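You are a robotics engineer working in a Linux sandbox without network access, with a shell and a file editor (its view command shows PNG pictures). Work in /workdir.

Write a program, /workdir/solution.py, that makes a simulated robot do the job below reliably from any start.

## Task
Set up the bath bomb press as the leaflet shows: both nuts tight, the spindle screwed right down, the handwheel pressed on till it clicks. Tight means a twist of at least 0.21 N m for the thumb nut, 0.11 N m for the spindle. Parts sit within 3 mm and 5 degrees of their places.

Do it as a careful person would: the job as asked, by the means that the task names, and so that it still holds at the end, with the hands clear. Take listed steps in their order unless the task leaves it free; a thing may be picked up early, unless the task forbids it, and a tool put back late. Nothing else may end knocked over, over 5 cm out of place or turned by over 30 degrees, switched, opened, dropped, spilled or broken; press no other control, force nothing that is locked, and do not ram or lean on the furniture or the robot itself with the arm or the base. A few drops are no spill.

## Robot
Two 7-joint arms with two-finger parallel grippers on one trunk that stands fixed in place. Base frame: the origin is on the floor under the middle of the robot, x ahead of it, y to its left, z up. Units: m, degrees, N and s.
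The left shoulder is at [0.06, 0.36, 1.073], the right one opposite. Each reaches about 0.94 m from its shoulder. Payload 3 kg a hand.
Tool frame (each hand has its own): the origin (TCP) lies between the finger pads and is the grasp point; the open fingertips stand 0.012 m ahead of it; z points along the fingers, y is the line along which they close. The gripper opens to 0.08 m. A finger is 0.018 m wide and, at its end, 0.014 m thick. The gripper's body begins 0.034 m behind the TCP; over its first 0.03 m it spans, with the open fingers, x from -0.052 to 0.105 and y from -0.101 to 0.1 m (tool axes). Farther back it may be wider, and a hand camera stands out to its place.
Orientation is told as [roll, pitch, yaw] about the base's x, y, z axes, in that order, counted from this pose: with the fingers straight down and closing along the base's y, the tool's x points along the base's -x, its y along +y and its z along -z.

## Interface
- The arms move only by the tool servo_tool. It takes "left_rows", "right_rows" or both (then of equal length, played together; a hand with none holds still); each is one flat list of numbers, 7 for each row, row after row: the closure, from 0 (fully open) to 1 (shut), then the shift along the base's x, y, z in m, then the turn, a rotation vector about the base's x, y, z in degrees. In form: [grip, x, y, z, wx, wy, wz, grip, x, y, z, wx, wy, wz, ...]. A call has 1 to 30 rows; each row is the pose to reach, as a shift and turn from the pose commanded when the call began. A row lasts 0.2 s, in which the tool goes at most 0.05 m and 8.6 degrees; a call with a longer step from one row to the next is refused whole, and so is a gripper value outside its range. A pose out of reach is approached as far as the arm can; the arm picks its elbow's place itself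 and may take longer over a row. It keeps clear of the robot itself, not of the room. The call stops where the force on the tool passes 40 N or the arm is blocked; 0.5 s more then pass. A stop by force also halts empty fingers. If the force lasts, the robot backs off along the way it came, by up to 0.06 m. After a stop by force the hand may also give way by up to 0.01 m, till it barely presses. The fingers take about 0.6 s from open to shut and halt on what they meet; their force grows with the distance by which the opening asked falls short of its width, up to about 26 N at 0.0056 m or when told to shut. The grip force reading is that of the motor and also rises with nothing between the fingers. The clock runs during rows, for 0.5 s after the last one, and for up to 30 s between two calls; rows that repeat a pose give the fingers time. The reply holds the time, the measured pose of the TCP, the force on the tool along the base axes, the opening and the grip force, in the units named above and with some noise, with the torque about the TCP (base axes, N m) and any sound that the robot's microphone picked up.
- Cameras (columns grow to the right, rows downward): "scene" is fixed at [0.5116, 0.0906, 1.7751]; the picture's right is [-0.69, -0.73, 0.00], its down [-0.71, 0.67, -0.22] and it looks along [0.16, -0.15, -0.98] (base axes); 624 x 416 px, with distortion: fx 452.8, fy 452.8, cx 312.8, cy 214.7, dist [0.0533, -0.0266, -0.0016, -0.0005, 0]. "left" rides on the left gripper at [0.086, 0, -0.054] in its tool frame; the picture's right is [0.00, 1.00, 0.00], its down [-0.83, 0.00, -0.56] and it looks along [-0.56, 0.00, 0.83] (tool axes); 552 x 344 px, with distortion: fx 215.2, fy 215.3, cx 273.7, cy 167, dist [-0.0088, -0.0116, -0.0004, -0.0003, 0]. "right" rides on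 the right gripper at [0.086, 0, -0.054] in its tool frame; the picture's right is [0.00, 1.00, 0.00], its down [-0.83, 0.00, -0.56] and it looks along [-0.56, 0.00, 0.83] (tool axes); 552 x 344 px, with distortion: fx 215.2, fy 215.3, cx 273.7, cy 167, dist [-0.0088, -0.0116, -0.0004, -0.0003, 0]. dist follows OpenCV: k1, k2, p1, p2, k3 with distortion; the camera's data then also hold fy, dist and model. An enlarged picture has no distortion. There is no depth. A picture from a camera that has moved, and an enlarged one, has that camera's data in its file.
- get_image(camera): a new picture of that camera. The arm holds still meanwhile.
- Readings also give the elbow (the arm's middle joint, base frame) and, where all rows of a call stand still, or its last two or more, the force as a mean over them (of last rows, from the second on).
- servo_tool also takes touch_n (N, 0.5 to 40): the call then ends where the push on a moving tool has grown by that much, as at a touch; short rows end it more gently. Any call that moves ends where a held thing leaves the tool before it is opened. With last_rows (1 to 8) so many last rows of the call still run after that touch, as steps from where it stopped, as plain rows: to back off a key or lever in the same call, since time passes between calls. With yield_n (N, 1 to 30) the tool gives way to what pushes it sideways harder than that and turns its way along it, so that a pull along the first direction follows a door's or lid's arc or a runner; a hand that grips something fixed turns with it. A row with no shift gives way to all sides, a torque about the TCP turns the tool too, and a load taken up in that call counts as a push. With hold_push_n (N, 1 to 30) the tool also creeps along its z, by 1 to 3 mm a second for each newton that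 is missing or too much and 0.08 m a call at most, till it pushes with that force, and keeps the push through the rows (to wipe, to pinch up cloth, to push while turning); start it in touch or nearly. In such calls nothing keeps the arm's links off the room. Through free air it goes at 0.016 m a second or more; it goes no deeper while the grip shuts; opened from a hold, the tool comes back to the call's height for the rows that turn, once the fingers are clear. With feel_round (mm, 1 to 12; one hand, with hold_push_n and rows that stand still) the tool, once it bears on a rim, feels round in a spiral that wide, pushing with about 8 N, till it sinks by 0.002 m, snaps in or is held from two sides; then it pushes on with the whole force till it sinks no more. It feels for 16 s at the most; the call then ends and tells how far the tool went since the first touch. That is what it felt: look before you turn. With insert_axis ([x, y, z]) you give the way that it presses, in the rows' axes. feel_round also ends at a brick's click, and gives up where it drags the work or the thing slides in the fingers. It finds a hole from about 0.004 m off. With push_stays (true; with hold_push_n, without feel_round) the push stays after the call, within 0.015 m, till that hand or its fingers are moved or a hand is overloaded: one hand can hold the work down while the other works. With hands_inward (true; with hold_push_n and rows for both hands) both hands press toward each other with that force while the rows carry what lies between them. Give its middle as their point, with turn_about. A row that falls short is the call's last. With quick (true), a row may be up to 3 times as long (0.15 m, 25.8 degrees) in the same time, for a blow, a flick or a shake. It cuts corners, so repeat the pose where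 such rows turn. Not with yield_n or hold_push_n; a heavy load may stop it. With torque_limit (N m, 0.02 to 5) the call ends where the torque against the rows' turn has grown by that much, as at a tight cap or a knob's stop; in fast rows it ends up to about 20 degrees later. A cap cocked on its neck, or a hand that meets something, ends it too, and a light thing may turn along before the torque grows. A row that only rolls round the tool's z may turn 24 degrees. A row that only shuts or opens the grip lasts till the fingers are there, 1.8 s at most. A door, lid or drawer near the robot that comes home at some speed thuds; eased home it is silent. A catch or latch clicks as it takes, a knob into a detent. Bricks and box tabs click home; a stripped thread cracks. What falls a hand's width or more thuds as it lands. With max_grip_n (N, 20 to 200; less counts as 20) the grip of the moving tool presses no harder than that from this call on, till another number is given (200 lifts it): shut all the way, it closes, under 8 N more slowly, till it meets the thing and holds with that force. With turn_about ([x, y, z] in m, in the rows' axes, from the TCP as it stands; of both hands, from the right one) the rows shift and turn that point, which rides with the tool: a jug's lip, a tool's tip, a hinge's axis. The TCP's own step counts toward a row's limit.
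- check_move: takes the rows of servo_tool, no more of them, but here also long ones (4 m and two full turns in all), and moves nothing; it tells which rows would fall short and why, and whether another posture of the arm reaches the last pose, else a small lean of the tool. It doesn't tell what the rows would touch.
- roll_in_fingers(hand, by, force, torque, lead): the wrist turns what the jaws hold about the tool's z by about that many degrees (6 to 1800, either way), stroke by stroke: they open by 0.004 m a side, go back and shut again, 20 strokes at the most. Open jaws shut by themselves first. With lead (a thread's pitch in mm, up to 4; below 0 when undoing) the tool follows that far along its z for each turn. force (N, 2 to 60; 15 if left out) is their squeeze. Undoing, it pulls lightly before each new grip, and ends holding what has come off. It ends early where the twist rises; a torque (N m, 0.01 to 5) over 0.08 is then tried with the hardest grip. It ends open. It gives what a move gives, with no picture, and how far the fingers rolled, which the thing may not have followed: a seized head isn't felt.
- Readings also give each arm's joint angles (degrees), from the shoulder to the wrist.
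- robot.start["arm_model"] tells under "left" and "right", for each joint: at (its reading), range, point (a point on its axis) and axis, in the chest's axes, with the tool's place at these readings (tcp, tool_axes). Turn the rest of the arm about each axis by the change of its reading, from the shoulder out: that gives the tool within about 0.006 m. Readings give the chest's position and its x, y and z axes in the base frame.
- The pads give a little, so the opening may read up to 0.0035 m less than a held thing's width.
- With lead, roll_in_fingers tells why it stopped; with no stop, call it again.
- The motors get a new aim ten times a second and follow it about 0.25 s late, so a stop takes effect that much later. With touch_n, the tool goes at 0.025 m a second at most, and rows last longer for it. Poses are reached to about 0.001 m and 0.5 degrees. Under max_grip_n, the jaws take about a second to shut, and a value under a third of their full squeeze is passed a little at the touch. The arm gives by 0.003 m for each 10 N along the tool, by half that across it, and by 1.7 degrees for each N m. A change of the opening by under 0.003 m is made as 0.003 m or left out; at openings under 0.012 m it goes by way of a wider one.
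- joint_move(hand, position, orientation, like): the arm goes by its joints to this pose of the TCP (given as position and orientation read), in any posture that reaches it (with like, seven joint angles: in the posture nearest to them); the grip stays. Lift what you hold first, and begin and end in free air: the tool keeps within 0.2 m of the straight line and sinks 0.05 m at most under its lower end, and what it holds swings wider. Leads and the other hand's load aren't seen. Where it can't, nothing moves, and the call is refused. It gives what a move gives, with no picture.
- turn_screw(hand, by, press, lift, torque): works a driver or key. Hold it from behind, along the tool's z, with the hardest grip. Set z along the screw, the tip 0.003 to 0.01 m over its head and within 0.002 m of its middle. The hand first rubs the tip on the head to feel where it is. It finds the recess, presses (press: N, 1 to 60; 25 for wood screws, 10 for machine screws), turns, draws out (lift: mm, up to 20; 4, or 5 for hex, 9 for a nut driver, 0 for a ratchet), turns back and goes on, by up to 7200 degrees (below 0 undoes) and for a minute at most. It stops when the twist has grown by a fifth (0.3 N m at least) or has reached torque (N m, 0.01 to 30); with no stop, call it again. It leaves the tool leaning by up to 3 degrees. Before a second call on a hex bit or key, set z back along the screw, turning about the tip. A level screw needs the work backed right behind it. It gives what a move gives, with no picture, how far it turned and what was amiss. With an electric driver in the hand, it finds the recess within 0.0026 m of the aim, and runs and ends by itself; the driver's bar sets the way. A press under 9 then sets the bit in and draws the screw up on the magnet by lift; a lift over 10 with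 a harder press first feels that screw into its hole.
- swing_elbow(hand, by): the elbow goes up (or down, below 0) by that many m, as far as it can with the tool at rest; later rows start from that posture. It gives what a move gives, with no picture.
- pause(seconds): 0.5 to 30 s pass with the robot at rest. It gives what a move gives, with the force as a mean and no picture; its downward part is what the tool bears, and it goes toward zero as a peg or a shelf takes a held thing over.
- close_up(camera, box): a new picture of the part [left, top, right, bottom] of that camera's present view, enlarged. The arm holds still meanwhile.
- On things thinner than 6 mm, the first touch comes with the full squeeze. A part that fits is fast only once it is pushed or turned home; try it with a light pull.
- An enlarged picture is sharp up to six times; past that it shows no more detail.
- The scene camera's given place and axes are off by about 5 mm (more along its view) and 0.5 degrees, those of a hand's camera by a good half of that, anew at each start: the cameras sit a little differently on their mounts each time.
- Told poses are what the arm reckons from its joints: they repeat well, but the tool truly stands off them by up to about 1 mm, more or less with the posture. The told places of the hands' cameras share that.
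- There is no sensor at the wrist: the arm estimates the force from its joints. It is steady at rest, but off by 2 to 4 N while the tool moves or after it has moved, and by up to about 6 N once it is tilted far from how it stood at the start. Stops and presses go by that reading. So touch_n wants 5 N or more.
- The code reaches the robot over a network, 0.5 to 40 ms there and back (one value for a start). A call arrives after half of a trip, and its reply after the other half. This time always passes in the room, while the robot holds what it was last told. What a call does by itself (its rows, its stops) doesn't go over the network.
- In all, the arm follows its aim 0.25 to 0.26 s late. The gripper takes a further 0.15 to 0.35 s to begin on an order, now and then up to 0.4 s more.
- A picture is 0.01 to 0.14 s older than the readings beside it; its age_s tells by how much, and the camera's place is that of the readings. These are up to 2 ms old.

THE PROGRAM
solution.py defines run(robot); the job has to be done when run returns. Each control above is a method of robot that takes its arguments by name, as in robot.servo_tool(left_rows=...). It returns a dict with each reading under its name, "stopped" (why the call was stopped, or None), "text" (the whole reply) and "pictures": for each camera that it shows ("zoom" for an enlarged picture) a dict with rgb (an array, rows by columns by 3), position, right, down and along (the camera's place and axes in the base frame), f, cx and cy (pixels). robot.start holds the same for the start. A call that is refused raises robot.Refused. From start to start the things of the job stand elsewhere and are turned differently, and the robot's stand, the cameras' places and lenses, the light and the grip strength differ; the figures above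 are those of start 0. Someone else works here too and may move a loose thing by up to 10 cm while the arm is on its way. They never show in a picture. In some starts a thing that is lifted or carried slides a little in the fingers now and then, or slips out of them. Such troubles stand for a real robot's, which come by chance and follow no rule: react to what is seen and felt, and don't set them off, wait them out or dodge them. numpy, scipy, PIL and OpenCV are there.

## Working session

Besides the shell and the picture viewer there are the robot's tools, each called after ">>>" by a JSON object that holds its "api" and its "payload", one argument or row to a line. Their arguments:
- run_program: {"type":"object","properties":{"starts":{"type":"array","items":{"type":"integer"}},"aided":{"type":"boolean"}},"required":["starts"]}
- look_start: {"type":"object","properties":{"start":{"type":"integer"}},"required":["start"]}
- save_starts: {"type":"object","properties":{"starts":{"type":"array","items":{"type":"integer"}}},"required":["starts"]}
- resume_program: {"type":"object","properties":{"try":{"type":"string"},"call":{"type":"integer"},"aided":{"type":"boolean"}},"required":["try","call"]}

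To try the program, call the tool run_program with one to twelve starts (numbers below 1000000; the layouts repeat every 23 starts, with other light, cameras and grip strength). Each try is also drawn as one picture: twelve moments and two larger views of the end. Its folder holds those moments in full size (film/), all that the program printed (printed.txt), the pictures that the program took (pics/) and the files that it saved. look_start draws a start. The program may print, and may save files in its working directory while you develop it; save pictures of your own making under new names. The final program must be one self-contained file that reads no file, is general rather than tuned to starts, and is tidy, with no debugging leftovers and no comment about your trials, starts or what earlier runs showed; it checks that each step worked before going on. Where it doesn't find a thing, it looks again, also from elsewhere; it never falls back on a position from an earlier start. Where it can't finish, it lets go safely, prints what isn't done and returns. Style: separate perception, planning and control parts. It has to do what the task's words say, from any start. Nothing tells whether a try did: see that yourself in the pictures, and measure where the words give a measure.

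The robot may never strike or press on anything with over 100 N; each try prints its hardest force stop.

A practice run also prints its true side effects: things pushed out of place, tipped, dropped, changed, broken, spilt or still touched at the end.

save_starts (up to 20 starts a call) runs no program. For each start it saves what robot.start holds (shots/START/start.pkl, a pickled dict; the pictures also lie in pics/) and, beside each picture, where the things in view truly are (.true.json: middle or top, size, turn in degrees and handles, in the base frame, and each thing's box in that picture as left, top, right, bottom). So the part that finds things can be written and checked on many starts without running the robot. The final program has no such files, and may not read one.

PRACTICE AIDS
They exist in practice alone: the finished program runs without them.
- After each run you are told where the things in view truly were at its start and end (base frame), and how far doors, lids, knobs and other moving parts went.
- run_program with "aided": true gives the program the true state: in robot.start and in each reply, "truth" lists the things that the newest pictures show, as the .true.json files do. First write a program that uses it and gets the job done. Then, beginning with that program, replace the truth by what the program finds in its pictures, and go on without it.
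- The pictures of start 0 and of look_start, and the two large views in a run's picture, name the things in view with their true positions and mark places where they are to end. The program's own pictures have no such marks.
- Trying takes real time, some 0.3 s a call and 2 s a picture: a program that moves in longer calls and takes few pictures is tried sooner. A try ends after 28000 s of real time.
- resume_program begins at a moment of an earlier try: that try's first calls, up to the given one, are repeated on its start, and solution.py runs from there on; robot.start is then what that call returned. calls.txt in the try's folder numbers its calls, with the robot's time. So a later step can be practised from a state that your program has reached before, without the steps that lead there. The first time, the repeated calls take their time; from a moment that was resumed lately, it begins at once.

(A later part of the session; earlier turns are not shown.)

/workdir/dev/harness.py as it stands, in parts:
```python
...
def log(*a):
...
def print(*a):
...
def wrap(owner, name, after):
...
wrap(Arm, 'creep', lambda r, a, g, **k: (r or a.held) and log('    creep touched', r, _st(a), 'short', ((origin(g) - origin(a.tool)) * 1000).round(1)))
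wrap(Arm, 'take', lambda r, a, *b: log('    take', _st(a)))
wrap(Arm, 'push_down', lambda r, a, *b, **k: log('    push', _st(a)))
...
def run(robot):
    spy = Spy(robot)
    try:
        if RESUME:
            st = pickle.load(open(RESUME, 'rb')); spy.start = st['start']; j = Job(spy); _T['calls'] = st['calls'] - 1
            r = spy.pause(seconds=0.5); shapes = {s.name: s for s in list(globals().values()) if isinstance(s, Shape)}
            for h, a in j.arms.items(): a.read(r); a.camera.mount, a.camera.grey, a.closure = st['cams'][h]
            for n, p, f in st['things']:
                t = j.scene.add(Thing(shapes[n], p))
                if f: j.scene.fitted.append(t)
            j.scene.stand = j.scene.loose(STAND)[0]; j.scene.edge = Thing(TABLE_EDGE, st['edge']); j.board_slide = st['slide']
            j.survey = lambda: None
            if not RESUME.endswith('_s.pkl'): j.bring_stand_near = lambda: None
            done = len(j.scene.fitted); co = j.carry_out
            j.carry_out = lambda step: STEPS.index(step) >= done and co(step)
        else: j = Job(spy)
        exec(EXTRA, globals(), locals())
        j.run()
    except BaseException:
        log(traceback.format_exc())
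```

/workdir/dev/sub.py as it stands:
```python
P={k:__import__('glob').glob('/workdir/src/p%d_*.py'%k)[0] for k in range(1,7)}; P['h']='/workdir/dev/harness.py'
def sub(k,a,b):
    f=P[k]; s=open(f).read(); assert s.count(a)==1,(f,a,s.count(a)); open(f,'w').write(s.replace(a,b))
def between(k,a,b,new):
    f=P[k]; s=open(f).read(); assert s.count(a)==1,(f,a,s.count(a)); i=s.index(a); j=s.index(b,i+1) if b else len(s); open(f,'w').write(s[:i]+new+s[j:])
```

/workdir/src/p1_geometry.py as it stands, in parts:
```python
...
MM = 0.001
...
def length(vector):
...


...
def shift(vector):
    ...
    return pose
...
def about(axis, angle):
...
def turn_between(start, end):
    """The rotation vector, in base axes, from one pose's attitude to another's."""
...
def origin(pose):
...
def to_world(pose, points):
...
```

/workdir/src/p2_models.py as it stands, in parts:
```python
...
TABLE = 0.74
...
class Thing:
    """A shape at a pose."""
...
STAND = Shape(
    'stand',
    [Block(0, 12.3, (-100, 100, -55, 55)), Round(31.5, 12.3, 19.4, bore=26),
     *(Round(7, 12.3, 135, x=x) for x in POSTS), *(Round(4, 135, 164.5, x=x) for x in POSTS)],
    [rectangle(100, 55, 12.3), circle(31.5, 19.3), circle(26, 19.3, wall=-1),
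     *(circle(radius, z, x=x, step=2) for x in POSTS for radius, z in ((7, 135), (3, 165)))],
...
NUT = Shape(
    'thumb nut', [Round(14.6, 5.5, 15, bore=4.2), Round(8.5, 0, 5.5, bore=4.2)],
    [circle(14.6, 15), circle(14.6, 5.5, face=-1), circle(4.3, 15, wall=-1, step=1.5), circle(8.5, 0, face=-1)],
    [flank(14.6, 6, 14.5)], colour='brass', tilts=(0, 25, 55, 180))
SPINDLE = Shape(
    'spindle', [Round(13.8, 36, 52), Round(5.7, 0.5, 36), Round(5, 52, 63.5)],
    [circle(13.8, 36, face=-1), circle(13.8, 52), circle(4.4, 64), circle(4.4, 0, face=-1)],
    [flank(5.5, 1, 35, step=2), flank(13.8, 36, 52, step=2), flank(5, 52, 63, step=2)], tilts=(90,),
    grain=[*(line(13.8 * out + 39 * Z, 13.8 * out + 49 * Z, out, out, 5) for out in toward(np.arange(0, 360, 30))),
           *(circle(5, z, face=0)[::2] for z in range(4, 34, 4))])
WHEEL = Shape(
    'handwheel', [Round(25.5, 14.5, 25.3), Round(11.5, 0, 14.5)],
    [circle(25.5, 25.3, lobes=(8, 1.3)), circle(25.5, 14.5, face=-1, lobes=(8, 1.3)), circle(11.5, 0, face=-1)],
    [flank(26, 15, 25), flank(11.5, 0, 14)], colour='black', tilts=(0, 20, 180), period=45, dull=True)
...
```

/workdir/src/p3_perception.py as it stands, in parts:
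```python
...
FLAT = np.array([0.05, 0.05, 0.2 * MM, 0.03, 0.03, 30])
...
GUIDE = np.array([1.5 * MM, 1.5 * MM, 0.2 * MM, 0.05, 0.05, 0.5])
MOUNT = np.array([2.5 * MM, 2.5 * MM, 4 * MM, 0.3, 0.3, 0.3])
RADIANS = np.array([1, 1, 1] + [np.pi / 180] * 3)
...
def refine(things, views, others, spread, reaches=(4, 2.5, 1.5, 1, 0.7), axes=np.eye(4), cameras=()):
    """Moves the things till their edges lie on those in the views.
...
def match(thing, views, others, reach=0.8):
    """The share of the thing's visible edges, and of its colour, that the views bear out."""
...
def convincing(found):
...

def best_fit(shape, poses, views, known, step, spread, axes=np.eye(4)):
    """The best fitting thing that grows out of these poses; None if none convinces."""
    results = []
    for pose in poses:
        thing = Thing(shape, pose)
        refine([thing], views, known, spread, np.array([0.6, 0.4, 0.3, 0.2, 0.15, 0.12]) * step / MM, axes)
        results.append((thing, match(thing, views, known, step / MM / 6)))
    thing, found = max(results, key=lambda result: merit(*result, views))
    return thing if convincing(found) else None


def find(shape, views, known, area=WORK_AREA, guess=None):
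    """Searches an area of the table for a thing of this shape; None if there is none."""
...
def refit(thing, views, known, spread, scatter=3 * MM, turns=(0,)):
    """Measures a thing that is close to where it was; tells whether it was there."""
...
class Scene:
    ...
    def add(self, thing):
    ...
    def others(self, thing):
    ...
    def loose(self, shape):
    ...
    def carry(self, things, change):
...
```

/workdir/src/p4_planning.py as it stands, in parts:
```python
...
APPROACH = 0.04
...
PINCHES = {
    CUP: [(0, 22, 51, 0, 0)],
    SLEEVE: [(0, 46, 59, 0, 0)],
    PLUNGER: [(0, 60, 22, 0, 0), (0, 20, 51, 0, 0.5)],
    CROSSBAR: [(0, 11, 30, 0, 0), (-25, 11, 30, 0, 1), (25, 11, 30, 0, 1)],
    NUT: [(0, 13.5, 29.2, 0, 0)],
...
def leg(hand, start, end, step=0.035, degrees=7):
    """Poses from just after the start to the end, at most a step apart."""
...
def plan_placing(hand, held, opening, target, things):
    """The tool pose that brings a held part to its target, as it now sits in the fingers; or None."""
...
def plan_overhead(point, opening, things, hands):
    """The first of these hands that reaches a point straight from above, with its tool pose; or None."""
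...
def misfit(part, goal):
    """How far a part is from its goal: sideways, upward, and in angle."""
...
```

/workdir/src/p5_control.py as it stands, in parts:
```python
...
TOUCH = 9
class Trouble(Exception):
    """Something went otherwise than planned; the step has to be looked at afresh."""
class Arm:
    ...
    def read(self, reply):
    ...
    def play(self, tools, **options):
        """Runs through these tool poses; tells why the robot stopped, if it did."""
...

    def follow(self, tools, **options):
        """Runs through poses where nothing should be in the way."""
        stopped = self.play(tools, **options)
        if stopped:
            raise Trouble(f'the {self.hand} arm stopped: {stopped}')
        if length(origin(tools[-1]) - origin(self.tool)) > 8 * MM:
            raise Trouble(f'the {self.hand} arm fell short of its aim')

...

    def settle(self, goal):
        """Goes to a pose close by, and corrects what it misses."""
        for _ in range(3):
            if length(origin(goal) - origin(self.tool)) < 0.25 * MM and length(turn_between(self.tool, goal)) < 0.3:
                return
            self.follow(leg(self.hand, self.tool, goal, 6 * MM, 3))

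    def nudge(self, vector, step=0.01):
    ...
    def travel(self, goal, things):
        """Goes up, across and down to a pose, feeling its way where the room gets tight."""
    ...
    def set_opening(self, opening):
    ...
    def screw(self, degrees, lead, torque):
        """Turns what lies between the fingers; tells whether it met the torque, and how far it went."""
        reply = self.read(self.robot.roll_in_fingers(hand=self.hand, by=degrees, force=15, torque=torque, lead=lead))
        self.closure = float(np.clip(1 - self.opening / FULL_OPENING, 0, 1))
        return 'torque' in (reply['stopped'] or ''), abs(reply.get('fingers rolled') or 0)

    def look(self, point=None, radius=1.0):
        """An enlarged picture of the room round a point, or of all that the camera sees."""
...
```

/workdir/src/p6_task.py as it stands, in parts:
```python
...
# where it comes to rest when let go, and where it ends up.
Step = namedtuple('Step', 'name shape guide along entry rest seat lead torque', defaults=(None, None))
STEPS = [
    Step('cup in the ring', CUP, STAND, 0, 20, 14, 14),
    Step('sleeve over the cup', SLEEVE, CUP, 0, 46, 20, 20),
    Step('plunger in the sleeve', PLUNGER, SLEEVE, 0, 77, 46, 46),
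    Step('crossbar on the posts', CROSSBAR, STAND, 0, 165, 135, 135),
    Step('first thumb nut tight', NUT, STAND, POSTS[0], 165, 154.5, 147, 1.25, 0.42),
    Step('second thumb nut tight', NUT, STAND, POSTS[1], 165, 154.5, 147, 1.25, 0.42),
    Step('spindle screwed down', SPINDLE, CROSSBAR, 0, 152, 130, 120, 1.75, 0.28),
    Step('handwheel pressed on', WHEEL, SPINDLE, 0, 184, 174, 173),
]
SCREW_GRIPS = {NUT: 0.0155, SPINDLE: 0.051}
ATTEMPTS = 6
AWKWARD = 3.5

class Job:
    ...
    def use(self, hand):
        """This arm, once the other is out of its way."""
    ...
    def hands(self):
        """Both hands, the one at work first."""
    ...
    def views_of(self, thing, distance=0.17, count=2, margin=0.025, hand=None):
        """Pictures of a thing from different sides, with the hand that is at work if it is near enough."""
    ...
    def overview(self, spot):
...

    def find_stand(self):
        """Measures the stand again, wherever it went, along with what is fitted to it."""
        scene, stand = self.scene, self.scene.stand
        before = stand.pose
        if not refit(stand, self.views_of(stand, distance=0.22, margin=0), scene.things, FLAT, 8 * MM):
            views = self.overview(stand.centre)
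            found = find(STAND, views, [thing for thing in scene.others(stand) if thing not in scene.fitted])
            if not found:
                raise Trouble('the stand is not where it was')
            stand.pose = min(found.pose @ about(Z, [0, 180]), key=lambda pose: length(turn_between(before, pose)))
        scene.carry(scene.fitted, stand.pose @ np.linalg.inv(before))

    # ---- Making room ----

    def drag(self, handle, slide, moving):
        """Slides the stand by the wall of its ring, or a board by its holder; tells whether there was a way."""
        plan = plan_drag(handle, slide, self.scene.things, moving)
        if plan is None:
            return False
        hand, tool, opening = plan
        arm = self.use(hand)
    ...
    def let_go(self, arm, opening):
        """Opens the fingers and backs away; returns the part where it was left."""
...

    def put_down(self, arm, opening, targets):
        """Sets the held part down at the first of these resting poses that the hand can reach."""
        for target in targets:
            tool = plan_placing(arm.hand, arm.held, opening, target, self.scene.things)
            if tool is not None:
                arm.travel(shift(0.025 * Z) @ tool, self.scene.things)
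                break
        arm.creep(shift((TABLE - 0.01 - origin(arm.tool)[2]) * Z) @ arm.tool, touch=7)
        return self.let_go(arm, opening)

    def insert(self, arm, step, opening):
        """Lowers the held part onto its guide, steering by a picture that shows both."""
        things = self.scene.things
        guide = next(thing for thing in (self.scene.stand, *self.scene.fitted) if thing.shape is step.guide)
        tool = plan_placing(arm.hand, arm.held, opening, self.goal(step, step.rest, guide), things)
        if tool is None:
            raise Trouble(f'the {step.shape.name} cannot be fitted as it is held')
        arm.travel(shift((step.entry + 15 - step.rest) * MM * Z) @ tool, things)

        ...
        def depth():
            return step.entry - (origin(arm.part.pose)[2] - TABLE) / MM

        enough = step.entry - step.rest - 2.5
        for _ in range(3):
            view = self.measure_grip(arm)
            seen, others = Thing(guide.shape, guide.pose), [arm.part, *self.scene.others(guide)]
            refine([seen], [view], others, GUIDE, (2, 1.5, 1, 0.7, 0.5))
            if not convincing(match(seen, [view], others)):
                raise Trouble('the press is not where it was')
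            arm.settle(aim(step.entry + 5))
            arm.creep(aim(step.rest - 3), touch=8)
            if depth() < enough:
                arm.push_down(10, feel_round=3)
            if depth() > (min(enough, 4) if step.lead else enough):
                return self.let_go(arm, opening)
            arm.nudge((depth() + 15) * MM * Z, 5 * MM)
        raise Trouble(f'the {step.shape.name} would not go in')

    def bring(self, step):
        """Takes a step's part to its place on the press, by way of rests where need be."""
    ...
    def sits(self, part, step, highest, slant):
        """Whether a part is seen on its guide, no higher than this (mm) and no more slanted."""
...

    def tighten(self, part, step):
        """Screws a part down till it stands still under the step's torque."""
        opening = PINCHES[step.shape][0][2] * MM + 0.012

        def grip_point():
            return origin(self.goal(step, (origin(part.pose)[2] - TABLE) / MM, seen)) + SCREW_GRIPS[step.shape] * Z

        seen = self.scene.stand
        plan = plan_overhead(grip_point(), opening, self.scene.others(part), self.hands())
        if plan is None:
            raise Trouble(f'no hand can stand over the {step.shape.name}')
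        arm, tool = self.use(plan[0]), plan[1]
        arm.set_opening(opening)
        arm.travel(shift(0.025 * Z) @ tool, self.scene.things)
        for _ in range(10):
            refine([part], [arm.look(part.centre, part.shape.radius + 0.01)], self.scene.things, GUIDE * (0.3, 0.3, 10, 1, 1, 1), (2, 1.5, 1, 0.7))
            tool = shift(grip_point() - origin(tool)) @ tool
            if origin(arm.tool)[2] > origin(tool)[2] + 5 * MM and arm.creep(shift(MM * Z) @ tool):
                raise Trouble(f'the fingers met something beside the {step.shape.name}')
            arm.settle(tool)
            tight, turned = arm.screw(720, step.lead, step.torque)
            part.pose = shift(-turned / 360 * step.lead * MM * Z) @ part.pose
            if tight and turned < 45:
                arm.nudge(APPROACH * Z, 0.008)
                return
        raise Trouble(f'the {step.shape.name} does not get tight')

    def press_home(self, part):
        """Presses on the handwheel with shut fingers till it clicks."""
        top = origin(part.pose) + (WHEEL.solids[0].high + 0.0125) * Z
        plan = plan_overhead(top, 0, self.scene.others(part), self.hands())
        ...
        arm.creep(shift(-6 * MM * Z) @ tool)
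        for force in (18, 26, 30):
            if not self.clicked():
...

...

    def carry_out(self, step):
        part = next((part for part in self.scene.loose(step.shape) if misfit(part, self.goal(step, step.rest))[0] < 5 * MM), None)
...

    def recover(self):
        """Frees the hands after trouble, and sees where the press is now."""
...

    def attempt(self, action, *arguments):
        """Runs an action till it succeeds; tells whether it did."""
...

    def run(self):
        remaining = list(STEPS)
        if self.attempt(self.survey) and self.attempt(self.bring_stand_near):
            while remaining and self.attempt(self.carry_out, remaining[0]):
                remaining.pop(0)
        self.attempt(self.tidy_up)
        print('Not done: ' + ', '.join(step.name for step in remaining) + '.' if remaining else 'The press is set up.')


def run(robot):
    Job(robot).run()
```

```bash
cd /workdir && cat > show <<'E'
#!/bin/bash
# show nth from to width
cd /workdir; ./last ${4:-190} $1 | sed -n "/${2:-DONE s}/,${3:+/$3/}$([ -z "$3" ] && echo '$')p" | grep -v "refine in pick" | sed -E "s/stopped in row [0-9]* \([a-z]* hand\): //; s/; cp now lies.*//; s/'hand': '[a-z]*', //; s/'force': 15, //; s/ +/ /g"
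E
chmod +x show; ./show 1 "DONE 3" "" 230 | head -90
```

```text
 341/ 267 #200 DONE 3
 355/ 276 #207 find crossbar [ 0.7468 -0.2776 0.7686] t0 ERR [-0.2 0.4 0.6] t0 e0.88 c0.59 n381 o39
 355/ 277 #207 plan crossbar right cost 1.3 lean 7 w30/40 final True
 371/ 287 #215 take p [ 0.7445 -0.3028 0.7704] lean 7.7 open 0.0296 bottom 20.1
 372/ 290 #217 gauge crossbar [ 0.7474 -0.2779 0.818 ] t1 ERR [ 0.4 0.1 -1. ] t0 e0.78 c0.47 n176 slid [-0.4 0. 0.7] [-0. -0. 0.] o41
 376/ 295 #220 gauge crossbar [ 0.6662 -0.0057 0.9284] t0 ERR [ 0.2 0.3 -0.6] t1 e0.78 c0.81 n176 slid [-0.1 -0.2 0.1] [-0. -0. 0.] o42
 376/ 295 #220 refine in insert stand [ 0.6666 -0.0063 0.8223] t0 ERR [ 0.6 -0.3 0.3] t0 by [ 0.1 -0.2 -0. ] e0.69 c0.67 n192 o43 
 382/ 303 #224 creep touched False p [ 0.6525 -0.0281 0.8854] lean 7.8 open 0.0296 bottom 134.4 short [ 0.3 0. -2.4]
 394/ 314 #232 refit True crossbar [ 0.6661 -0.0069 0.883 ] t0 ERR [ 0.1 0.1 -0. ] t0 e0.77 c0.80 n358 o44
 394/ 314 #232 sits True [ 0.8896 -0.2253 0.3285]
 394/ 314 #232 DONE 4
 402/ 320 #237 find thumb nut [ 0.793 -0.2713 0.7573] t2 ERR [ 0. -0.3 0.3] t0 e0.84 c1.00 n163 o45
 402/ 321 #237 plan thumb nut right cost 0.2 lean 6 w29/39 final True
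 411/ 327 #242 take p [ 0.7931 -0.2709 0.7687] lean 6.6 open 0.0289 bottom 9.6
 413/ 329 #244 gauge thumb nut [ 0.793 -0.2705 0.8061] t1 ERR [-0. 0.5 -0.9] t0 e0.87 c0.99 n89 slid [-0.8 -0.2 0.4] [-0.2 -0.6 0. ] o47
 418/ 335 #247 gauge thumb nut [0.7057 0.056 0.9269] t1 ERR [ 1.7 2. -1.1] t1 e0.87 c0.94 n89 slid [-1.2 0.2 0.9] [ 0.1 -0.9 -0. ] o48
 418/ 335 #247 refine in insert stand [ 0.6664 -0.0058 0.8223] t0 ERR [0.4 0.2 0.3] t0 by [-0.1 0.4 0. ] e0.78 c1.00 n30 o49 
 422/ 341 #251 . servo_tool {'touch_n': 8} force changed by as much as was asked
 422/ 341 #251 creep touched True p [0.7044 0.0551 0.9132] lean 6.5 open 0.0289 bottom 153.1 short [-1. -1.1 -1.6]
 433/ 349 #259 refit True thumb nut [0.7044 0.0552 0.9017] t1 ERR [ 0.4 0.2 -0.3] t0 e0.86 c0.93 n162 o50
 433/ 349 #259 sits True [0.2562 7.1571 0.8058]
 441/ 354 #265 refine in tighten thumb nut [0.7044 0.0552 0.9018] t1 ERR [ 0.4 0.2 -0.2] t0 by [0. 0.1 0.2] e0.86 c0.91 n80 o51 
 496/ 427 #268 . roll_in_fingers {'by': 720, 'torque': 0.42, 'lead': 1.25} fingers rolled: 720.0 | strokes: 6
 496/ 427 #268 screw (False, 720.0) p [0.7046 0.0552 0.9079] lean 0.3 open 0.0441
 496/ 428 #269 refine in tighten thumb nut [0.7045 0.0552 0.8992] t1 ERR [0.5 0.2 0.2] t0 by [ 0.1 -0.1 -0.1] e0.86 c1.00 n87 o52 
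 551/ 513 #273 . roll_in_fingers {'by': 720, 'torque': 0.42, 'lead': 1.25} fingers rolled: 720.0 | strokes: 6
 551/ 513 #273 screw (False, 720.0) p [0.7044 0.0555 0.9054] lean 0.8 open 0.0437
 551/ 514 #274 refine in tighten thumb nut [0.7044 0.0553 0.8966] t1 ERR [ 0.4 0.3 -0.4] t0 by [-0.1 0.1 -0.2] e0.85 c0.99 n87 o53 
 605/ 607 #278 . roll_in_fingers {'by': 720, 'torque': 0.42, 'lead': 1.25} fingers rolled: 720.0 | strokes: 6
 605/ 607 #278 screw (False, 720.0) p [0.7044 0.0557 0.9021] lean 0.4 open 0.0425
 605/ 608 #279 refine in tighten thumb nut [0.7043 0.0553 0.8945] t1 ERR [ 0.3 -0.7 0.5] t0 by [-0.1 0. 0.5] e0.86 c1.00 n81 o54 
 620/ 632 #283 . roll_in_fingers {'by': 720, 'torque': 0.42, 'lead': 1.25} fingers rolled: 1.0 | strokes: 2 | stopped: the twist at the wrist rose to the torque asked for
 620/ 632 #283 screw (True, 1.0) p [0.7046 0.0557 0.9025] lean 0.1 open 0.0433
 632/ 640 #291 refit True thumb nut [0.7043 0.0554 0.8945] t1 ERR [ 0.3 -0.6 0.5] t0 e0.86 c0.90 n150 o55
 632/ 640 #291 sits True [0.4425 0.0189 0.6605]
 632/ 640 #291 DONE 5
 641/ 646 #296 find thumb nut [ 0.6749 -0.2869 0.7577] t1 ERR [-0.1 0.1 0.7] t0 e0.84 c0.88 n161 o56
 641/ 646 #296 plan thumb nut right cost 0.0 lean 1 w29/39 final True
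 656/ 656 #304 take p [ 0.6747 -0.287 0.7669] lean 0.7 open 0.0289 bottom 10.2
 658/ 658 #306 gauge thumb nut [ 0.6759 -0.2873 0.8065] t1 ERR [ 0.9 -0.3 -0.5] t0 e0.86 c1.00 n87 slid [-0.7 -0.2 0.2] [-0.1 0.4 -0. ] o58
 663/ 665 #310 gauge thumb nut [ 0.6293 -0.0673 0.9275] t0 ERR [ 0.3 0.7 -0.5] t1 e0.85 c1.00 n87 slid [-0.1 -0.3 0.3] [-0.1 0. 0. ] o59
 663/ 665 #310 refine in insert stand [ 0.6666 -0.0057 0.8223] t0 ERR [0.6 0.3 0.3] t0 by [0.1 0.5 0. ] e0.82 c0.97 n95 o60 
 667/ 671 #314 . servo_tool {'touch_n': 8} force changed by as much as was asked
 667/ 671 #314 creep touched True p [ 0.6281 -0.0673 0.9113] lean 0.6 open 0.0285 bottom 154.0 short [-0.3 -0.2 -2.5]
 678/ 679 #322 refit True thumb nut [ 0.6282 -0.0672 0.9016] t1 ERR [ 0.2 -0.2 -0.4] t0 e0.88 c0.79 n162 o61
 678/ 679 #322 sits True [0.1895 7.0943 1.4697]
 688/ 685 #328 refine in tighten thumb nut [ 0.6285 -0.0673 0.902 ] t1 ERR [ 0.5 -0.3 0. ] t0 by [ 0.2 -0.1 0.4] e0.87 c1.00 n81 o62 
 745/ 767 #333 . roll_in_fingers {'by': 720, 'torque': 0.42, 'lead': 1.25} fingers rolled: 720.0 | strokes: 6
 745/ 767 #333 screw (False, 720.0) p [ 0.6277 -0.0674 0.9087] lean 0.5 open 0.0449
 745/ 767 #334 refine in tighten thumb nut [ 0.6285 -0.0673 0.8991] t1 ERR [ 0.5 -0.3 0.1] t0 by [ 0.1 0. -0.4] e0.87 c0.98 n85 o63 
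 800/ 852 #338 . roll_in_fingers {'by': 720, 'torque': 0.42, 'lead': 1.25} fingers rolled: 720.0 | strokes: 6
 800/ 852 #338 screw (False, 720.0) p [ 0.6285 -0.0668 0.9055] lean 0.5 open 0.0445
 800/ 852 #339 refine in tighten thumb nut [ 0.6285 -0.0672 0.8965] t1 ERR [ 0.5 -0.2 -0.5] t0 by [-0. 0. -0.1] e0.87 c0.98 n85 o64 
 854/ 944 #343 . roll_in_fingers {'by': 720, 'torque': 0.42, 'lead': 1.25} fingers rolled: 720.0 | strokes: 6
 854/ 944 #343 screw (False, 720.0) p [ 0.6285 -0.0673 0.9025] lean 0.9 open 0.0437
 854/ 945 #344 refine in tighten thumb nut [ 0.6284 -0.0669 0.8943] t1 ERR [0.4 0.1 0.3] t0 by [-0.2 0.3 0.3] e0.85 c0.94 n80 o65 
 916/1063 #348 . roll_in_fingers {'by': 720, 'torque': 0.42, 'lead': 1.25} fingers rolled: 313.0 | strokes: 7 | stopped: the twist at the wrist rose to the torque asked for
 916/1063 #348 screw (True, 313.0) p [ 0.6281 -0.0676 0.9024] lean 0.1 open 0.0425
 916/1064 #349 refine in tighten thumb nut [ 0.6283 -0.067 0.8941] t1 ERR [0.3 0. 0.1] t0 by [-0.1 -0.1 0.8] e0.84 c0.98 n80 o66 
 966/1159 #353 . roll_in_fingers {'by': 720, 'torque': 0.42, 'lead': 1.25} fingers rolled: 167.0 | strokes: 6 | stopped: the twist at the wrist rose to the torque asked for
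 966/1159 #353 screw (True, 167.0) p [ 0.6273 -0.0674 0.9026] lean 0.4 open 0.0433
 966/1159 #354 refine in tighten thumb nut [ 0.6281 -0.0674 0.8948] t1 ERR [ 1.1 -0.4 0.8] t0 by [-0.2 -0.5 1.3] e0.87 c0.65 n81 o67 
 1014/1234 #359 . roll_in_fingers {'by': 720, 'torque': 0.42, 'lead': 1.25} fingers rolled: 207.0 | strokes: 5 | stopped: the twist at the wrist rose to the torque asked for
 1014/1234 #359 screw (True, 207.0) p [ 0.6272 -0.068 0.903 ] lean 0.5 open 0.0441
 1014/1234 #360 refine in tighten thumb nut [ 0.6278 -0.0674 0.8942] t1 ERR [ 0.8 -0.4 0.2] t0 by [-0.3 0. 0.1] e0.84 c0.98 n80 o68 
 1079/1356 #364 . roll_in_fingers {'by': 720, 'torque': 0.42, 'lead': 1.25} fingers rolled: 339.0 | strokes: 8 | stopped: the twist at the wrist rose to the torque asked for
 1079/1356 #364 screw (True, 339.0) p [ 0.6266 -0.0666 0.9025] lean 0.0 open 0.0441
 1079/1357 #365 refine in tighten thumb nut [ 0.6271 -0.0677 0.8944] t1 ERR [0.1 0.3 0.4] t0 by [-0.7 -0.3 1.4] e0.81 c0.96 n76 o69 
 1143/1464 #370 . roll_in_fingers {'by': 720, 'torque': 0.42, 'lead': 1.25} fingers rolled: 519.0 | strokes: 6 | stopped: the twist at the wrist rose to the torque asked for
 1143/1464 #370 screw (True, 519.0) p [ 0.6263 -0.068 0.9023] lean 0.0 open 0.0441
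 1143/1465 #371 refine in tighten thumb nut [ 0.6265 -0.0679 0.8944] t1 ERR [0.5 0.1 0.4] t0 by [-0.6 -0.2 1.9] e0.83 c0.98 n77 o70 
 1187/1538 #376 . roll_in_fingers {'by': 720, 'torque': 0.42, 'lead': 1.25} fingers rolled: 166.0 | strokes: 5 | stopped: the twist at the wrist rose to the torque asked for
 1187/1538 #376 screw (True, 166.0) p [ 0.6262 -0.068 0.9031] lean 0.0 open 0.0452
 1187/1539 #377 refine in tighten thumb nut [ 0.6265 -0.0679 0.8944] t1 ERR [0.5 0.1 0.4] t0 by [-0. -0.1 0.5] e0.84 c0.93 n77 o71 
 1231/1617 #382 . roll_in_fingers {'by': 720, 'torque': 0.42, 'lead': 1.25} fingers rolled: 166.0 | strokes: 5 | stopped: the twist at the wrist rose to the torque asked for
 1231/1617 #382 screw (True, 166.0) p [ 0.6263 -0.0681 0.9028] lean 0.8 open 0.0449
 1231/1617 #382 PRINT Trouble: the thumb nut does not get tight.
 1243/1626 #391 refit True stand [ 0.666 -0.0079 0.8223] t0 ERR [-0. -0.9 0.3] t0 e0.74 c0.79 n489 o72
 1250/1632 #396 refit True thumb nut [ 0.6261 -0.0679 0.8942] t2 ERR [0.1 0.1 0.2] t0 e0.86 c0.92 n149 o73
 1250/1632 #396 sits True [ 0.6351 -0.3068 1.814 ]
 1258/1638 #402 refine in tighten thumb nut [ 0.6262 -0.0679 0.8941] t2 ERR [0.2 0.1 0.1] t0 by [ 0.1 -0. -0.1] e0.87 c1.00 n74 o74 
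 1323/1763 #407 . roll_in_fingers {'by': 720, 'torque': 0.42, 'lead': 1.25} fingers rolled: 720.0 | strokes: 6
 1323/1763 #407 screw (False, 720.0) p [ 0.6256 -0.0677 0.9028] lean 0.9 open 0.0449
 1323/1764 #408 refine in tighten thumb nut [ 0.6261 -0.0678 0.8941] t2 ERR [1.1 0.2 0.1] t0 by [-0.1 0.1 2.5] e0.85 c0.98 n78 o75 
 1392/1895 #412 . roll_in_fingers {'by': 720, 'torque': 0.42, 'lead': 1.25} fingers rolled: 566.0 | strokes: 7 | stopped: the twist at the wrist rose to the torque asked for
 1392/1895 #412 screw (True, 566.0) p [ 0.6249 -0.0682 0.9022] lean 0.3 open 0.0452
 1392/1895 #413 refine in tighten thumb nut [ 0.6258 -0.0677 0.894 ] t2 ERR [ 0.8 0.3 -0. ] t0 by [-0.3 0. 1.9] e0.82 c0.98 n79 o76 
 1457/2023 #417 . roll_in_fingers {'by': 720, 'torque': 0.42, 'lead': 1.25} fingers rolled: 388.0 | strokes: 7 | stopped: the twist at the wrist rose to the torque asked for
 1457/2023 #417 screw (True, 388.0) p [ 0.6244 -0.0678 0.9025] lean 0.3 open 0.0452
 1457/2024 #418 refine in tighten thumb nut [ 0.6252 -0.0675 0.894 ] t2 ERR [1.2 0.5 0. ] t0 by [-0.6 0.2 1.4] e0.80 c1.00 n79 o77 
```

```bash
cd /workdir && ./show 1 "#418" "" 230 | cut -c1-150 | grep -v "refine in\|roll_in" | tail -14; ./show 1 "DONE 2" "DONE 3" 200 | head -12
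```

```text
 1522/2152 #422 screw (True, 391.0) p [ 0.6242 -0.068 0.9022] lean 0.2 open 0.0452
 1568/2247 #427 screw (True, 243.0) p [ 0.6241 -0.0686 0.9028] lean 0.2 open 0.0452
 1642/2393 #432 screw (False, 466.0) p [ 0.6232 -0.0672 0.903 ] lean 0.6 open 0.0452
 1722/2537 #438 screw (True, 516.0) p [ 0.6226 -0.0686 0.9031] lean 0.4 open 0.0452
 1757/2597 #443 screw (False, 97.0) p [ 0.619 -0.093 0.8998] lean 0.4 open 0.0000
 1772/2628 #449 screw (False, 0) p [ 0.6259 -0.0678 0.9043] lean 0.2 open 0.0000
 1776/2631 #454 screw (False, 0) p [ 0.6265 -0.0689 0.9016] lean 0.1 open 0.0000
 1776/2631 #454 PRINT Trouble: the thumb nut does not get tight.
 1779/2634 #455 PRINT Not done: second thumb nut tight, spindle screwed down, handwheel pressed on.
 293/ 226 #168 DONE 2
 301/ 232 #173 find plunger [0.8088 0.2266 0.7868] t0 ERR [-0.2 -0.4 -0.2] t0 e0.74 c0.99 n341 o33
 301/ 232 #173 plan plunger left cost 0.0 lean 0 w22/32 final True
 313/ 240 #180 take p [0.8085 0.2263 0.8097] lean 0.5 open 0.0218 bottom 10.5
 315/ 242 #182 gauge plunger [0.8085 0.2265 0.8362] t1 ERR [ 0.5 -0.5 0.2] t0 e0.76 c1.00 n156 slid [-0.2 -0.3 0.4] [-0.3 0.3 -0. ] o35
 322/ 250 #186 creep touched False p [ 0.6653 -0.0056 0.8908] lean 0.4 open 0.0218 bottom 91.3 short [0. 0. 0.7]
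 322/ 251 #187 gauge plunger [ 0.6654 -0.0057 0.8677] t0 ERR [ 0.4 -0.7 -0.3] t1 e0.83 c1.00 n156 slid [ 0.2 -0.2 -0.2] [ 0.2 -0. -0. ] o36
 322/ 251 #187 refine in insert sleeve [ 0.6658 -0.0053 0.7885] t1 ERR [-0.2 0.7 -0.5] t0 by [-0. 0.6 0. ] e0.78 c1.00 n133 o37 
 327/ 257 #191 creep touched False p [ 0.6659 -0.0054 0.8459] lean 0.3 open 0.0218 bottom 46.5 short [-0.4 0.2 -3.5]
 341/ 267 #200 refit True plunger [ 0.6661 -0.0056 0.8224] t0 ERR [ 0.1 -0.6 -0.6] t0 e0.77 c1.00 n261 o38
 341/ 267 #200 sits True [0.4795 0.1643 0.3314]
 341/ 267 #200 DONE 3
```

```bash
cd /workdir && ./show 1 "DONE s" "DONE 2" 200 | cut -c1-140 | grep -B4 -A6 "fell short"; sed -n '/^44[0-9] /p' runs/024_start2/calls.txt; grep -A1 "#443" runs/024_start2/log.txt | cut -c1-330
```

```text
 94/ 78 #62 DONE s
 94/ 78 #62 stand_slide [-0.025 -0.02 0. ]
 114/ 90 #68 refit True stand [0.6919 0.0081 0.8222] t0 ERR [-0.1 0.1 0.2] t0 e0.74 c0.88 n208 o17
 125/ 99 #75 PRINT Trouble: the left arm fell short of its aim.
 138/ 108 #84 refit True stand [ 0.6725 -0.0047 0.8221] t0 ERR [-0.5 0.3 0.1] t0 e0.81 c0.82 n858 o18
 138/ 108 #84 stand_slide [-0.01 0. 0. ]
 160/ 121 #93 refit True stand [ 0.673 -0.0049 0.8222] t0 ERR [0. 0.1 0.2] t0 e0.79 c0.85 n224 o19
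 163/ 123 #95 . servo_tool {'touch_n': 9} force passed its limit at 40 N (the readings are from after the stop); cp is now the measured one
 163/ 123 #95 creep touched True p [ 0.699 -0.0135 0.7663] lean 0.2 open 0.0199 short [ 0.3 0.5 -3.5]
 179/ 135 #106 refit True stand [ 0.6665 -0.0062 0.8223] t0 ERR [ 0.5 -0.2 0.3] t0 e0.77 c0.82 n871 o20
440 1724.4 s servo_tool
441 1725.1 s servo_tool
442 1725.9 s servo_tool
443 1757.4 s roll_in_fingers
444 1757.4 s close_up
445 1762.8 s servo_tool
446 1767.9 s servo_tool
447 1768.7 s servo_tool
448 1769.5 s servo_tool
449 1771.6 s roll_in_fingers
 1757/2597 #443      . roll_in_fingers {'hand': 'right', 'by': 720, 'force': 15, 'torque': 0.42, 'lead': 1.25} fingers rolled: 97.0 | strokes: 3 | stopped: the grip shut on nothing
 1757/2597 #443     screw (False, 97.0) p [ 0.619  -0.093   0.8998] lean 0.4 open 0.0000
 1757/2597 #444    refine in tighten thumb nut [ 0.6242 -0.0687  0.8948] t2 ERR [0.2 1.3 0.8] t0 by [ 0.7 -0.3  1.5] e0.68 c0.81 n72 o82 
```

```bash
cd /workdir && python - <<'E'
import sys; sys.path.insert(0,'dev')
from sub import *
between(5,'    def follow(self','    def settle(','''    def follow(self, tools):
        """Runs through poses where nothing should be in the way, and makes up what it falls short."""
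        for _ in range(2):
            stopped = self.play(tools)
            if stopped:
                raise Trouble(f'the {self.hand} arm stopped: {stopped}')
            if length(origin(tools[-1]) - origin(self.tool)) < 5 * MM:
                return
            tools = leg(self.hand, self.tool, tools[-1], 0.01)
        if length(origin(tools[-1]) - origin(self.tool)) > 0.01:
            raise Trouble(f'the {self.hand} arm fell short of its aim')

    def creep(self, goal, touch=TOUCH):
        """Goes slowly toward a pose, slowest at the end; tells whether it touched something."""
        tools = leg(self.hand, self.tool, goal, 2 * MM, 1)
        return bool(self.play(np.concatenate([tools[1:-6:2], tools[-6:]]), touch_n=touch))

''')
sub(5,"""        return 'torque' in (reply['stopped'] or '')""","""        if self.opening < 0.01:
            raise Trouble('the fingers lost their hold while turning')
        return 'torque' in (reply['stopped'] or '')""")
sub(6,"Step = namedtuple('Step', 'name shape guide along entry rest seat lead torque', defaults=(None, None))","Step = namedtuple('Step', 'name shape guide along entry rest seat lead torque', defaults=(None, None))")
s=open(P[6]).read().replace("1.25, 0.42)","1.25, 0.21)").replace("1.75, 0.28)","1.75, 0.11)"); open(P[6],'w').write(s)
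sub(6,"SCREW_GRIPS = {NUT: 0.0155, SPINDLE: 0.051}\n","SCREW_GRIPS = {NUT: 0.0155, SPINDLE: 0.051}\nTORQUE_MARGINS = (0.13, 0.09, 0.06)\n")
between(6,'    def tighten(self','    def press_home(','''    def stand_over(self, point, opening, part):
        """Brings a hand straight over a point of a part; returns the arm and its pose at that point."""
        plan = plan_overhead(point, opening, self.scene.others(part), self.hands())
        if plan is None:
            raise Trouble(f'no hand can stand over the {part.shape.name}')
        arm, tool = self.use(plan[0]), plan[1]
        arm.set_opening(opening)
        arm.travel(shift(0.025 * Z) @ tool, self.scene.things)
        return arm, tool

    def tighten(self, part, step):
        """Screws a part down till it stands still under more than the step's torque.

        Where the fingers slide on a part that is down, a smaller margin is tried.
        """
        def height():
            return max(step.seat, (origin(part.pose)[2] - TABLE) / MM)

        def grip_point():
            return origin(self.goal(step, height())) + SCREW_GRIPS[step.shape] * Z

        arm, tool = self.stand_over(grip_point(), PINCHES[step.shape][0][2] * MM + 0.012, part)
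        margins, stops, rounds_down = list(TORQUE_MARGINS), 0, 0
        for _ in range(9):
            view = arm.look(part.centre, part.shape.radius + 0.01)
            refine([part], [view], self.scene.things, ON_THREAD, (2, 1.5, 1, 0.7))
            if not convincing(match(part, [view], self.scene.things, 1.5)):
                raise Trouble(f'the {step.shape.name} is not where it was')
            tool = shift(grip_point() - origin(tool)) @ tool
            if origin(arm.tool)[2] > origin(tool)[2] + 5 * MM and arm.creep(shift(MM * Z) @ tool):
                raise Trouble(f'the fingers met something beside the {step.shape.name}')
            arm.settle(tool)
            down = height() < step.seat + 0.8
            tight, turned = arm.screw(360 if down else 720, step.lead, step.torque + margins[0])
            part.pose = shift(-min(turned / 360 * step.lead, height() - step.seat) * MM * Z) @ part.pose
            stops = stops + 1 if tight else 0
            if stops >= (1 if down and turned < 45 else 2):
                arm.nudge(APPROACH * Z, 0.008)
                return
            rounds_down += down and not tight
            if rounds_down > 1 and not tight and len(margins) > 1:
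                margins.pop(0)
        raise Trouble(f'the {step.shape.name} does not get tight')

''')
between(6,'        top = origin(part.pose) + (WHEEL','        for force in','''        arm, tool = self.stand_over(origin(part.pose) + (WHEEL.solids[0].high + 0.0125) * Z, 0, part)
        arm.creep(shift(-6 * MM * Z) @ tool)
''')
sub(3,"MOUNT = np.array","ON_THREAD = np.array([0.5 * MM, 0.5 * MM, 2 * MM, 0.05, 0.05, 0.5])\nMOUNT = np.array")
sub(6,'''            if not convincing(match(seen, [view], others)):
                raise Trouble('the press is not where it was')
''','''            if absent(match(seen, [view], others)):
                raise Trouble('the press is not where it was')
''')
sub(3,'''def best_fit(''','''def absent(found):
    return found.edges < 0.4 and found.count >= 20


def best_fit(''')
between(6,'    def put_down(','    def insert(','''    def put_down(self, arm, opening, targets):
        """Sets the held part down at the first of these resting poses that the hand can reach, or else where it is."""
        for target in targets:
            tool = plan_placing(arm.hand, arm.held, opening, target, self.scene.things)
            if tool is not None:
                arm.travel(shift(0.025 * Z) @ tool, self.scene.things)
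                break
        for floor in (TABLE + 0.01, TABLE):
            lowest = to_world(arm.part.pose, arm.held.shape.skin)[:, 2].min()
            if arm.creep(shift((floor - 4 * MM - lowest) * Z) @ arm.tool, touch=7):
                break
        return self.let_go(arm, opening)

''')
between(6,'    def find_stand(','    # ---- Making room','''    def find_stand(self):
        """Measures the stand again, wherever it went, and reopens the steps whose parts have left it."""
        scene, stand = self.scene, self.scene.stand
        before, views = stand.pose, self.views_of(stand, distance=0.22, margin=0.01)
        if not refit(stand, views, scene.things, FLAT, 8 * MM):
            views = self.overview(stand.centre)
            found = find(STAND, views, [thing for thing in scene.others(stand) if thing not in scene.fitted])
            if not found:
                raise Trouble('the stand is not where it was')
            stand.pose = min(found.pose @ about(Z, [0, 180]), key=lambda pose: length(turn_between(before, pose)))
        scene.carry(scene.fitted, stand.pose @ np.linalg.inv(before))
        gone = [absent(match(part, views, scene.things, 2)) for part in scene.fitted]
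        if any(gone):
            del scene.fitted[gone.index(True):]

''')
between(6,'    def carry_out(','    def recover(','''    def placed(self, step):
        """The step's part, if it is on its guide already, as after a fall or a halt."""
        goal = self.goal(step, step.rest)
        part = next((part for part in self.scene.loose(step.shape) if misfit(part, goal)[0] < 6 * MM), None)
        if part:
            return part if self.sits(part, step, step.entry - 1, 12) else None
        if length((self.last_seen.get(step.shape, X) - origin(goal))[:2]) < 0.03:
            part = Thing(step.shape, goal)
            return self.scene.add(part) if self.sits(part, step, step.entry - 1, 12) else None
        return None

    def carry_out(self, step):
        part = self.placed(step)
        if part is None:
            if step.shape is WHEEL:
                for arm in self.arms.values():
                    arm.heard = ''
            part = self.bring(step)
            if not self.sits(part, step, step.entry - 1, 12):
                raise Trouble(f'the {step.shape.name} is not on its guide')
        if step.lead:
            self.tighten(part, step)
        elif step.shape is WHEEL:
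            self.press_home(part)
        if step.rest != step.seat and not self.sits(part, step, step.seat + 2.5, 7):
            raise Trouble(f'the {step.shape.name} is not right down')
        self.scene.fitted.append(part)

    def next_step(self):
        self.carry_out(self.remaining[0])
        if not self.remaining:
            self.find_stand()

    @property
    def remaining(self):
        return STEPS[len(self.scene.fitted):]

''')
between(6,'    def run(self):','def run(robot)','''    def run(self):
        if self.attempt(self.survey) and self.attempt(self.bring_stand_near):
            for _ in range(2 * len(STEPS)):
                if not self.remaining or not self.attempt(self.next_step):
                    break
        self.attempt(self.tidy_up)
        if self.remaining:
            print('Not done: ' + ', '.join(step.name for step in self.remaining) + '.')
        else:
            print('The press is set up.')


''')
sub(6,'''        self.carry_out(self.remaining[0])
        if not self.remaining:
''','''        if self.remaining:
            self.carry_out(self.remaining[0])
        if not self.remaining:
''')
sub('h','''            done = len(j.scene.fitted); co = j.carry_out
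            j.carry_out = lambda step: STEPS.index(step) >= done and co(step)
''','')
sub('h',"wrap(Arm, 'take'","wrap(Job, 'find_stand', lambda r, j: log('  find_stand fitted', len(j.scene.fitted)))\nwrap(Arm, 'take'")
E
cat > dev/fast.py <<'E'
for k in (4,5,6): STEPS[k]=STEPS[k]._replace(seat=STEPS[k].rest)
STEPS[7]=STEPS[7]._replace(entry=194,rest=184,seat=183)
def _t(self,part,step): self.stand_over(origin(part.pose)+SCREW_GRIPS[step.shape]*Z,0.041,part)
Job.tighten=_t
E
./build ATTEMPTS=3 EXTRA=dev/fast.py
```

```text
(no output)
```

>>> {"api": "run_program", "payload": {
  "starts": [1,3,4,5],
  "aided": true
}}

```text
start 1: the program ran to its end; ended at 780 s after 467 calls; force stops 1, the hardest at 40 N; side effects: none; picture: runs/025_start1/film.png
truly, at the start (base frame, m): press stand middle [0.74, 0.152, 0.822], turned -2.0 degrees; pink mold cup middle [0.596, 0.292, 0.756], turned 67.0 degrees; mold sleeve middle [0.699, 0.504, 0.776], turned 82.0 degrees; purple plunger middle [0.854, 0.264, 0.787], turned -35.0 degrees; crossbar middle [0.758, -0.175, 0.768], turned -90.0 degrees; thumb nut middle [0.606, -0.154, 0.747], turned 4.0 degrees; thumb nut middle [0.611, -0.201, 0.747], turned 168.0 degrees; spindle middle [0.87, -0.092, 0.764], turned 14.0 degrees; black handwheel middle [0.838, -0.23, 0.763], turned -90.0 degrees; parts board middle [0.758, 0.375, 0.745], turned -90.0 degrees; parts board middle [0.758, -0.175, 0.765], turned -90.0 degrees
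truly, at the end (base frame, m): press stand middle [0.666, 0.023, 0.822], turned -5.0 degrees; pink mold cup middle [0.666, 0.024, 0.77], turned 58.0 degrees; mold sleeve middle [0.667, 0.024, 0.789], turned -45.0 degrees; purple plunger middle [0.667, 0.023, 0.823], turned -69.0 degrees; crossbar middle [0.667, 0.023, 0.883], turned 175.0 degrees; thumb nut middle [0.594, 0.029, 0.902], turned -26.0 degrees; thumb nut middle [0.738, 0.017, 0.902], turned -164.0 degrees; spindle middle [0.667, 0.023, 0.902], turned -30.0 degrees; black handwheel middle [0.667, 0.023, 0.936], turned -58.0 degrees; door middle [0.05, -0.572, 0.999], turned to 0.0 degrees (shut 0.0, open 100.0)
truly, parts that move: door turns from 0 (shut) to 100 (open) degrees: 0 at the start, 0 to 0 on the way, 0 at the end
Trouble: the cup has been moved.
Trouble: the thumb nut has been moved.
Trouble: the thumb nut has been moved.
The press is set up.

start 3: the program ran to its end; ended at 381 s after 217 calls; force stops 0; side effects: none; picture: runs/025_start3/film.png
truly, at the start (base frame, m): press stand middle [0.794, -0.083, 0.822], turned -97.0 degrees; pink mold cup middle [0.668, 0.08, 0.756], turned -132.0 degrees; mold sleeve middle [0.76, 0.216, 0.779], turned 150.0 degrees; purple plunger middle [0.881, 0.125, 0.787], turned -90.0 degrees; crossbar middle [0.802, -0.394, 0.768], turned -100.0 degrees; thumb nut middle [0.712, -0.308, 0.757], turned -120.0 degrees; thumb nut middle [0.688, -0.393, 0.757], turned -33.0 degrees; spindle middle [0.942, -0.38, 0.755], turned 39.0 degrees; black handwheel middle [0.852, -0.492, 0.763], turned -57.0 degrees
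truly, at the end (base frame, m): press stand middle [0.719, -0.069, 0.822], turned -97.0 degrees; pink mold cup middle [0.668, 0.08, 0.756], turned -132.0 degrees; mold sleeve middle [0.76, 0.216, 0.779], turned 150.0 degrees; purple plunger middle [0.881, 0.125, 0.787], turned -90.0 degrees; crossbar middle [0.801, -0.392, 0.768], turned -102.0 degrees; thumb nut middle [0.713, -0.303, 0.757], turned -121.0 degrees; thumb nut middle [0.686, -0.387, 0.757], turned -35.0 degrees; spindle middle [0.964, -0.365, 0.754], turned -145.0 degrees; black handwheel middle [0.847, -0.491, 0.763], turned -59.0 degrees
Trouble: there is no way to take the cup.
Trouble: there is no way to take the cup.
Trouble: there is no way to take the cup.
Not done: cup in the ring, sleeve over the cup, plunger in the sleeve, crossbar on the posts, first thumb nut tight, second thumb nut tight, spindle screwed down, handwheel pressed on.

start 4: the program ran to its end; ended at 762 s after 442 calls; force stops 0; side effects: none; picture: runs/025_start4/film.png
truly, at the start (base frame, m): press stand middle [0.784, -0.021, 0.822], turned 60.0 degrees; pink mold cup middle [0.645, 0.326, 0.766], turned 113.0 degrees; mold sleeve middle [0.753, 0.375, 0.779], turned -126.0 degrees; purple plunger middle [0.823, 0.179, 0.787], turned -38.0 degrees; crossbar middle [0.758, -0.275, 0.768], turned -90.0 degrees; thumb nut middle [0.631, -0.222, 0.753], turned -34.0 degrees; thumb nut middle [0.602, -0.296, 0.747], turned -167.0 degrees; spindle middle [0.866, -0.207, 0.764], turned -128.0 degrees; black handwheel middle [0.838, -0.33, 0.763], turned -90.0 degrees; parts board middle [0.758, -0.275, 0.765], turned -90.0 degrees; parts board middle [0.755, 0.269, 0.745], turned -93.0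 degrees
truly, at the end (base frame, m): press stand middle [0.69, -0.035, 0.822], turned 55.0 degrees; pink mold cup middle [0.69, -0.034, 0.77], turned 49.0 degrees; mold sleeve middle [0.69, -0.034, 0.789], turned 167.0 degrees; purple plunger middle [0.69, -0.033, 0.823], turned -102.0 degrees; crossbar middle [0.691, -0.034, 0.883], turned -125.0 degrees; thumb nut middle [0.649, -0.094, 0.902], turned 109.0 degrees; thumb nut middle [0.731, 0.024, 0.902], turned 112.0 degrees; spindle middle [0.691, -0.034, 0.902], turned 84.0 degrees; black handwheel middle [0.691, -0.034, 0.936], turned -51.0 degrees
Trouble: the spindle slipped out of the fingers.
The press is set up.

start 5: the program ran to its end; ended at 871 s after 496 calls; force stops 0; side effects: none; picture: runs/025_start5/film.png
truly, at the start (base frame, m): press stand middle [0.751, 0.046, 0.822], turned -109.0 degrees; pink mold cup middle [0.622, 0.234, 0.762], turned 12.0 degrees; mold sleeve middle [0.77, 0.468, 0.774], turned -158.0 degrees; purple plunger middle [0.802, 0.132, 0.766], turned 163.0 degrees; crossbar middle [0.753, -0.216, 0.768], turned -86.0 degrees; thumb nut middle [0.629, -0.153, 0.757], turned 0.0 degrees; thumb nut middle [0.69, -0.266, 0.757], turned -19.0 degrees; spindle middle [0.805, -0.222, 0.764], turned 21.0 degrees; black handwheel middle [0.849, -0.294, 0.763], turned 55.0 degrees; parts board middle [0.753, -0.216, 0.765], turned -86.0 degrees; parts board middle [0.758, 0.325, 0.745], turned -90.0 degrees
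truly, at the end (base frame, m): press stand middle [0.66, 0.018, 0.822], turned -116.0 degrees; pink mold cup middle [0.659, 0.018, 0.77], turned 24.0 degrees; mold sleeve middle [0.659, 0.018, 0.789], turned -158.0 degrees; purple plunger middle [0.658, 0.019, 0.823], turned -63.0 degrees; crossbar middle [0.66, 0.02, 0.883], turned -116.0 degrees; thumb nut middle [0.628, -0.046, 0.902], turned 6.0 degrees; thumb nut middle [0.691, 0.083, 0.902], turned -15.0 degrees; spindle middle [0.66, 0.02, 0.902], turned 3.0 degrees; black handwheel middle [0.66, 0.02, 0.936], turned 95.0 degrees; door middle [0.05, -0.622, 0.999], turned to -0.0 degrees (shut 0.0, open 100.0)
truly, parts that move: door turns from 0 (shut) to 100 (open) degrees: 0 at the start, 0 to 0 on the way, -0 at the end
Trouble: the stand is not where it was.
Trouble: there is no clear path for the left arm.
Trouble: the right arm stopped: stopped in row 16 (right hand): the arm was blocked (forearm on something outside); the commanded pose is now the measured one.
The press is set up.
```

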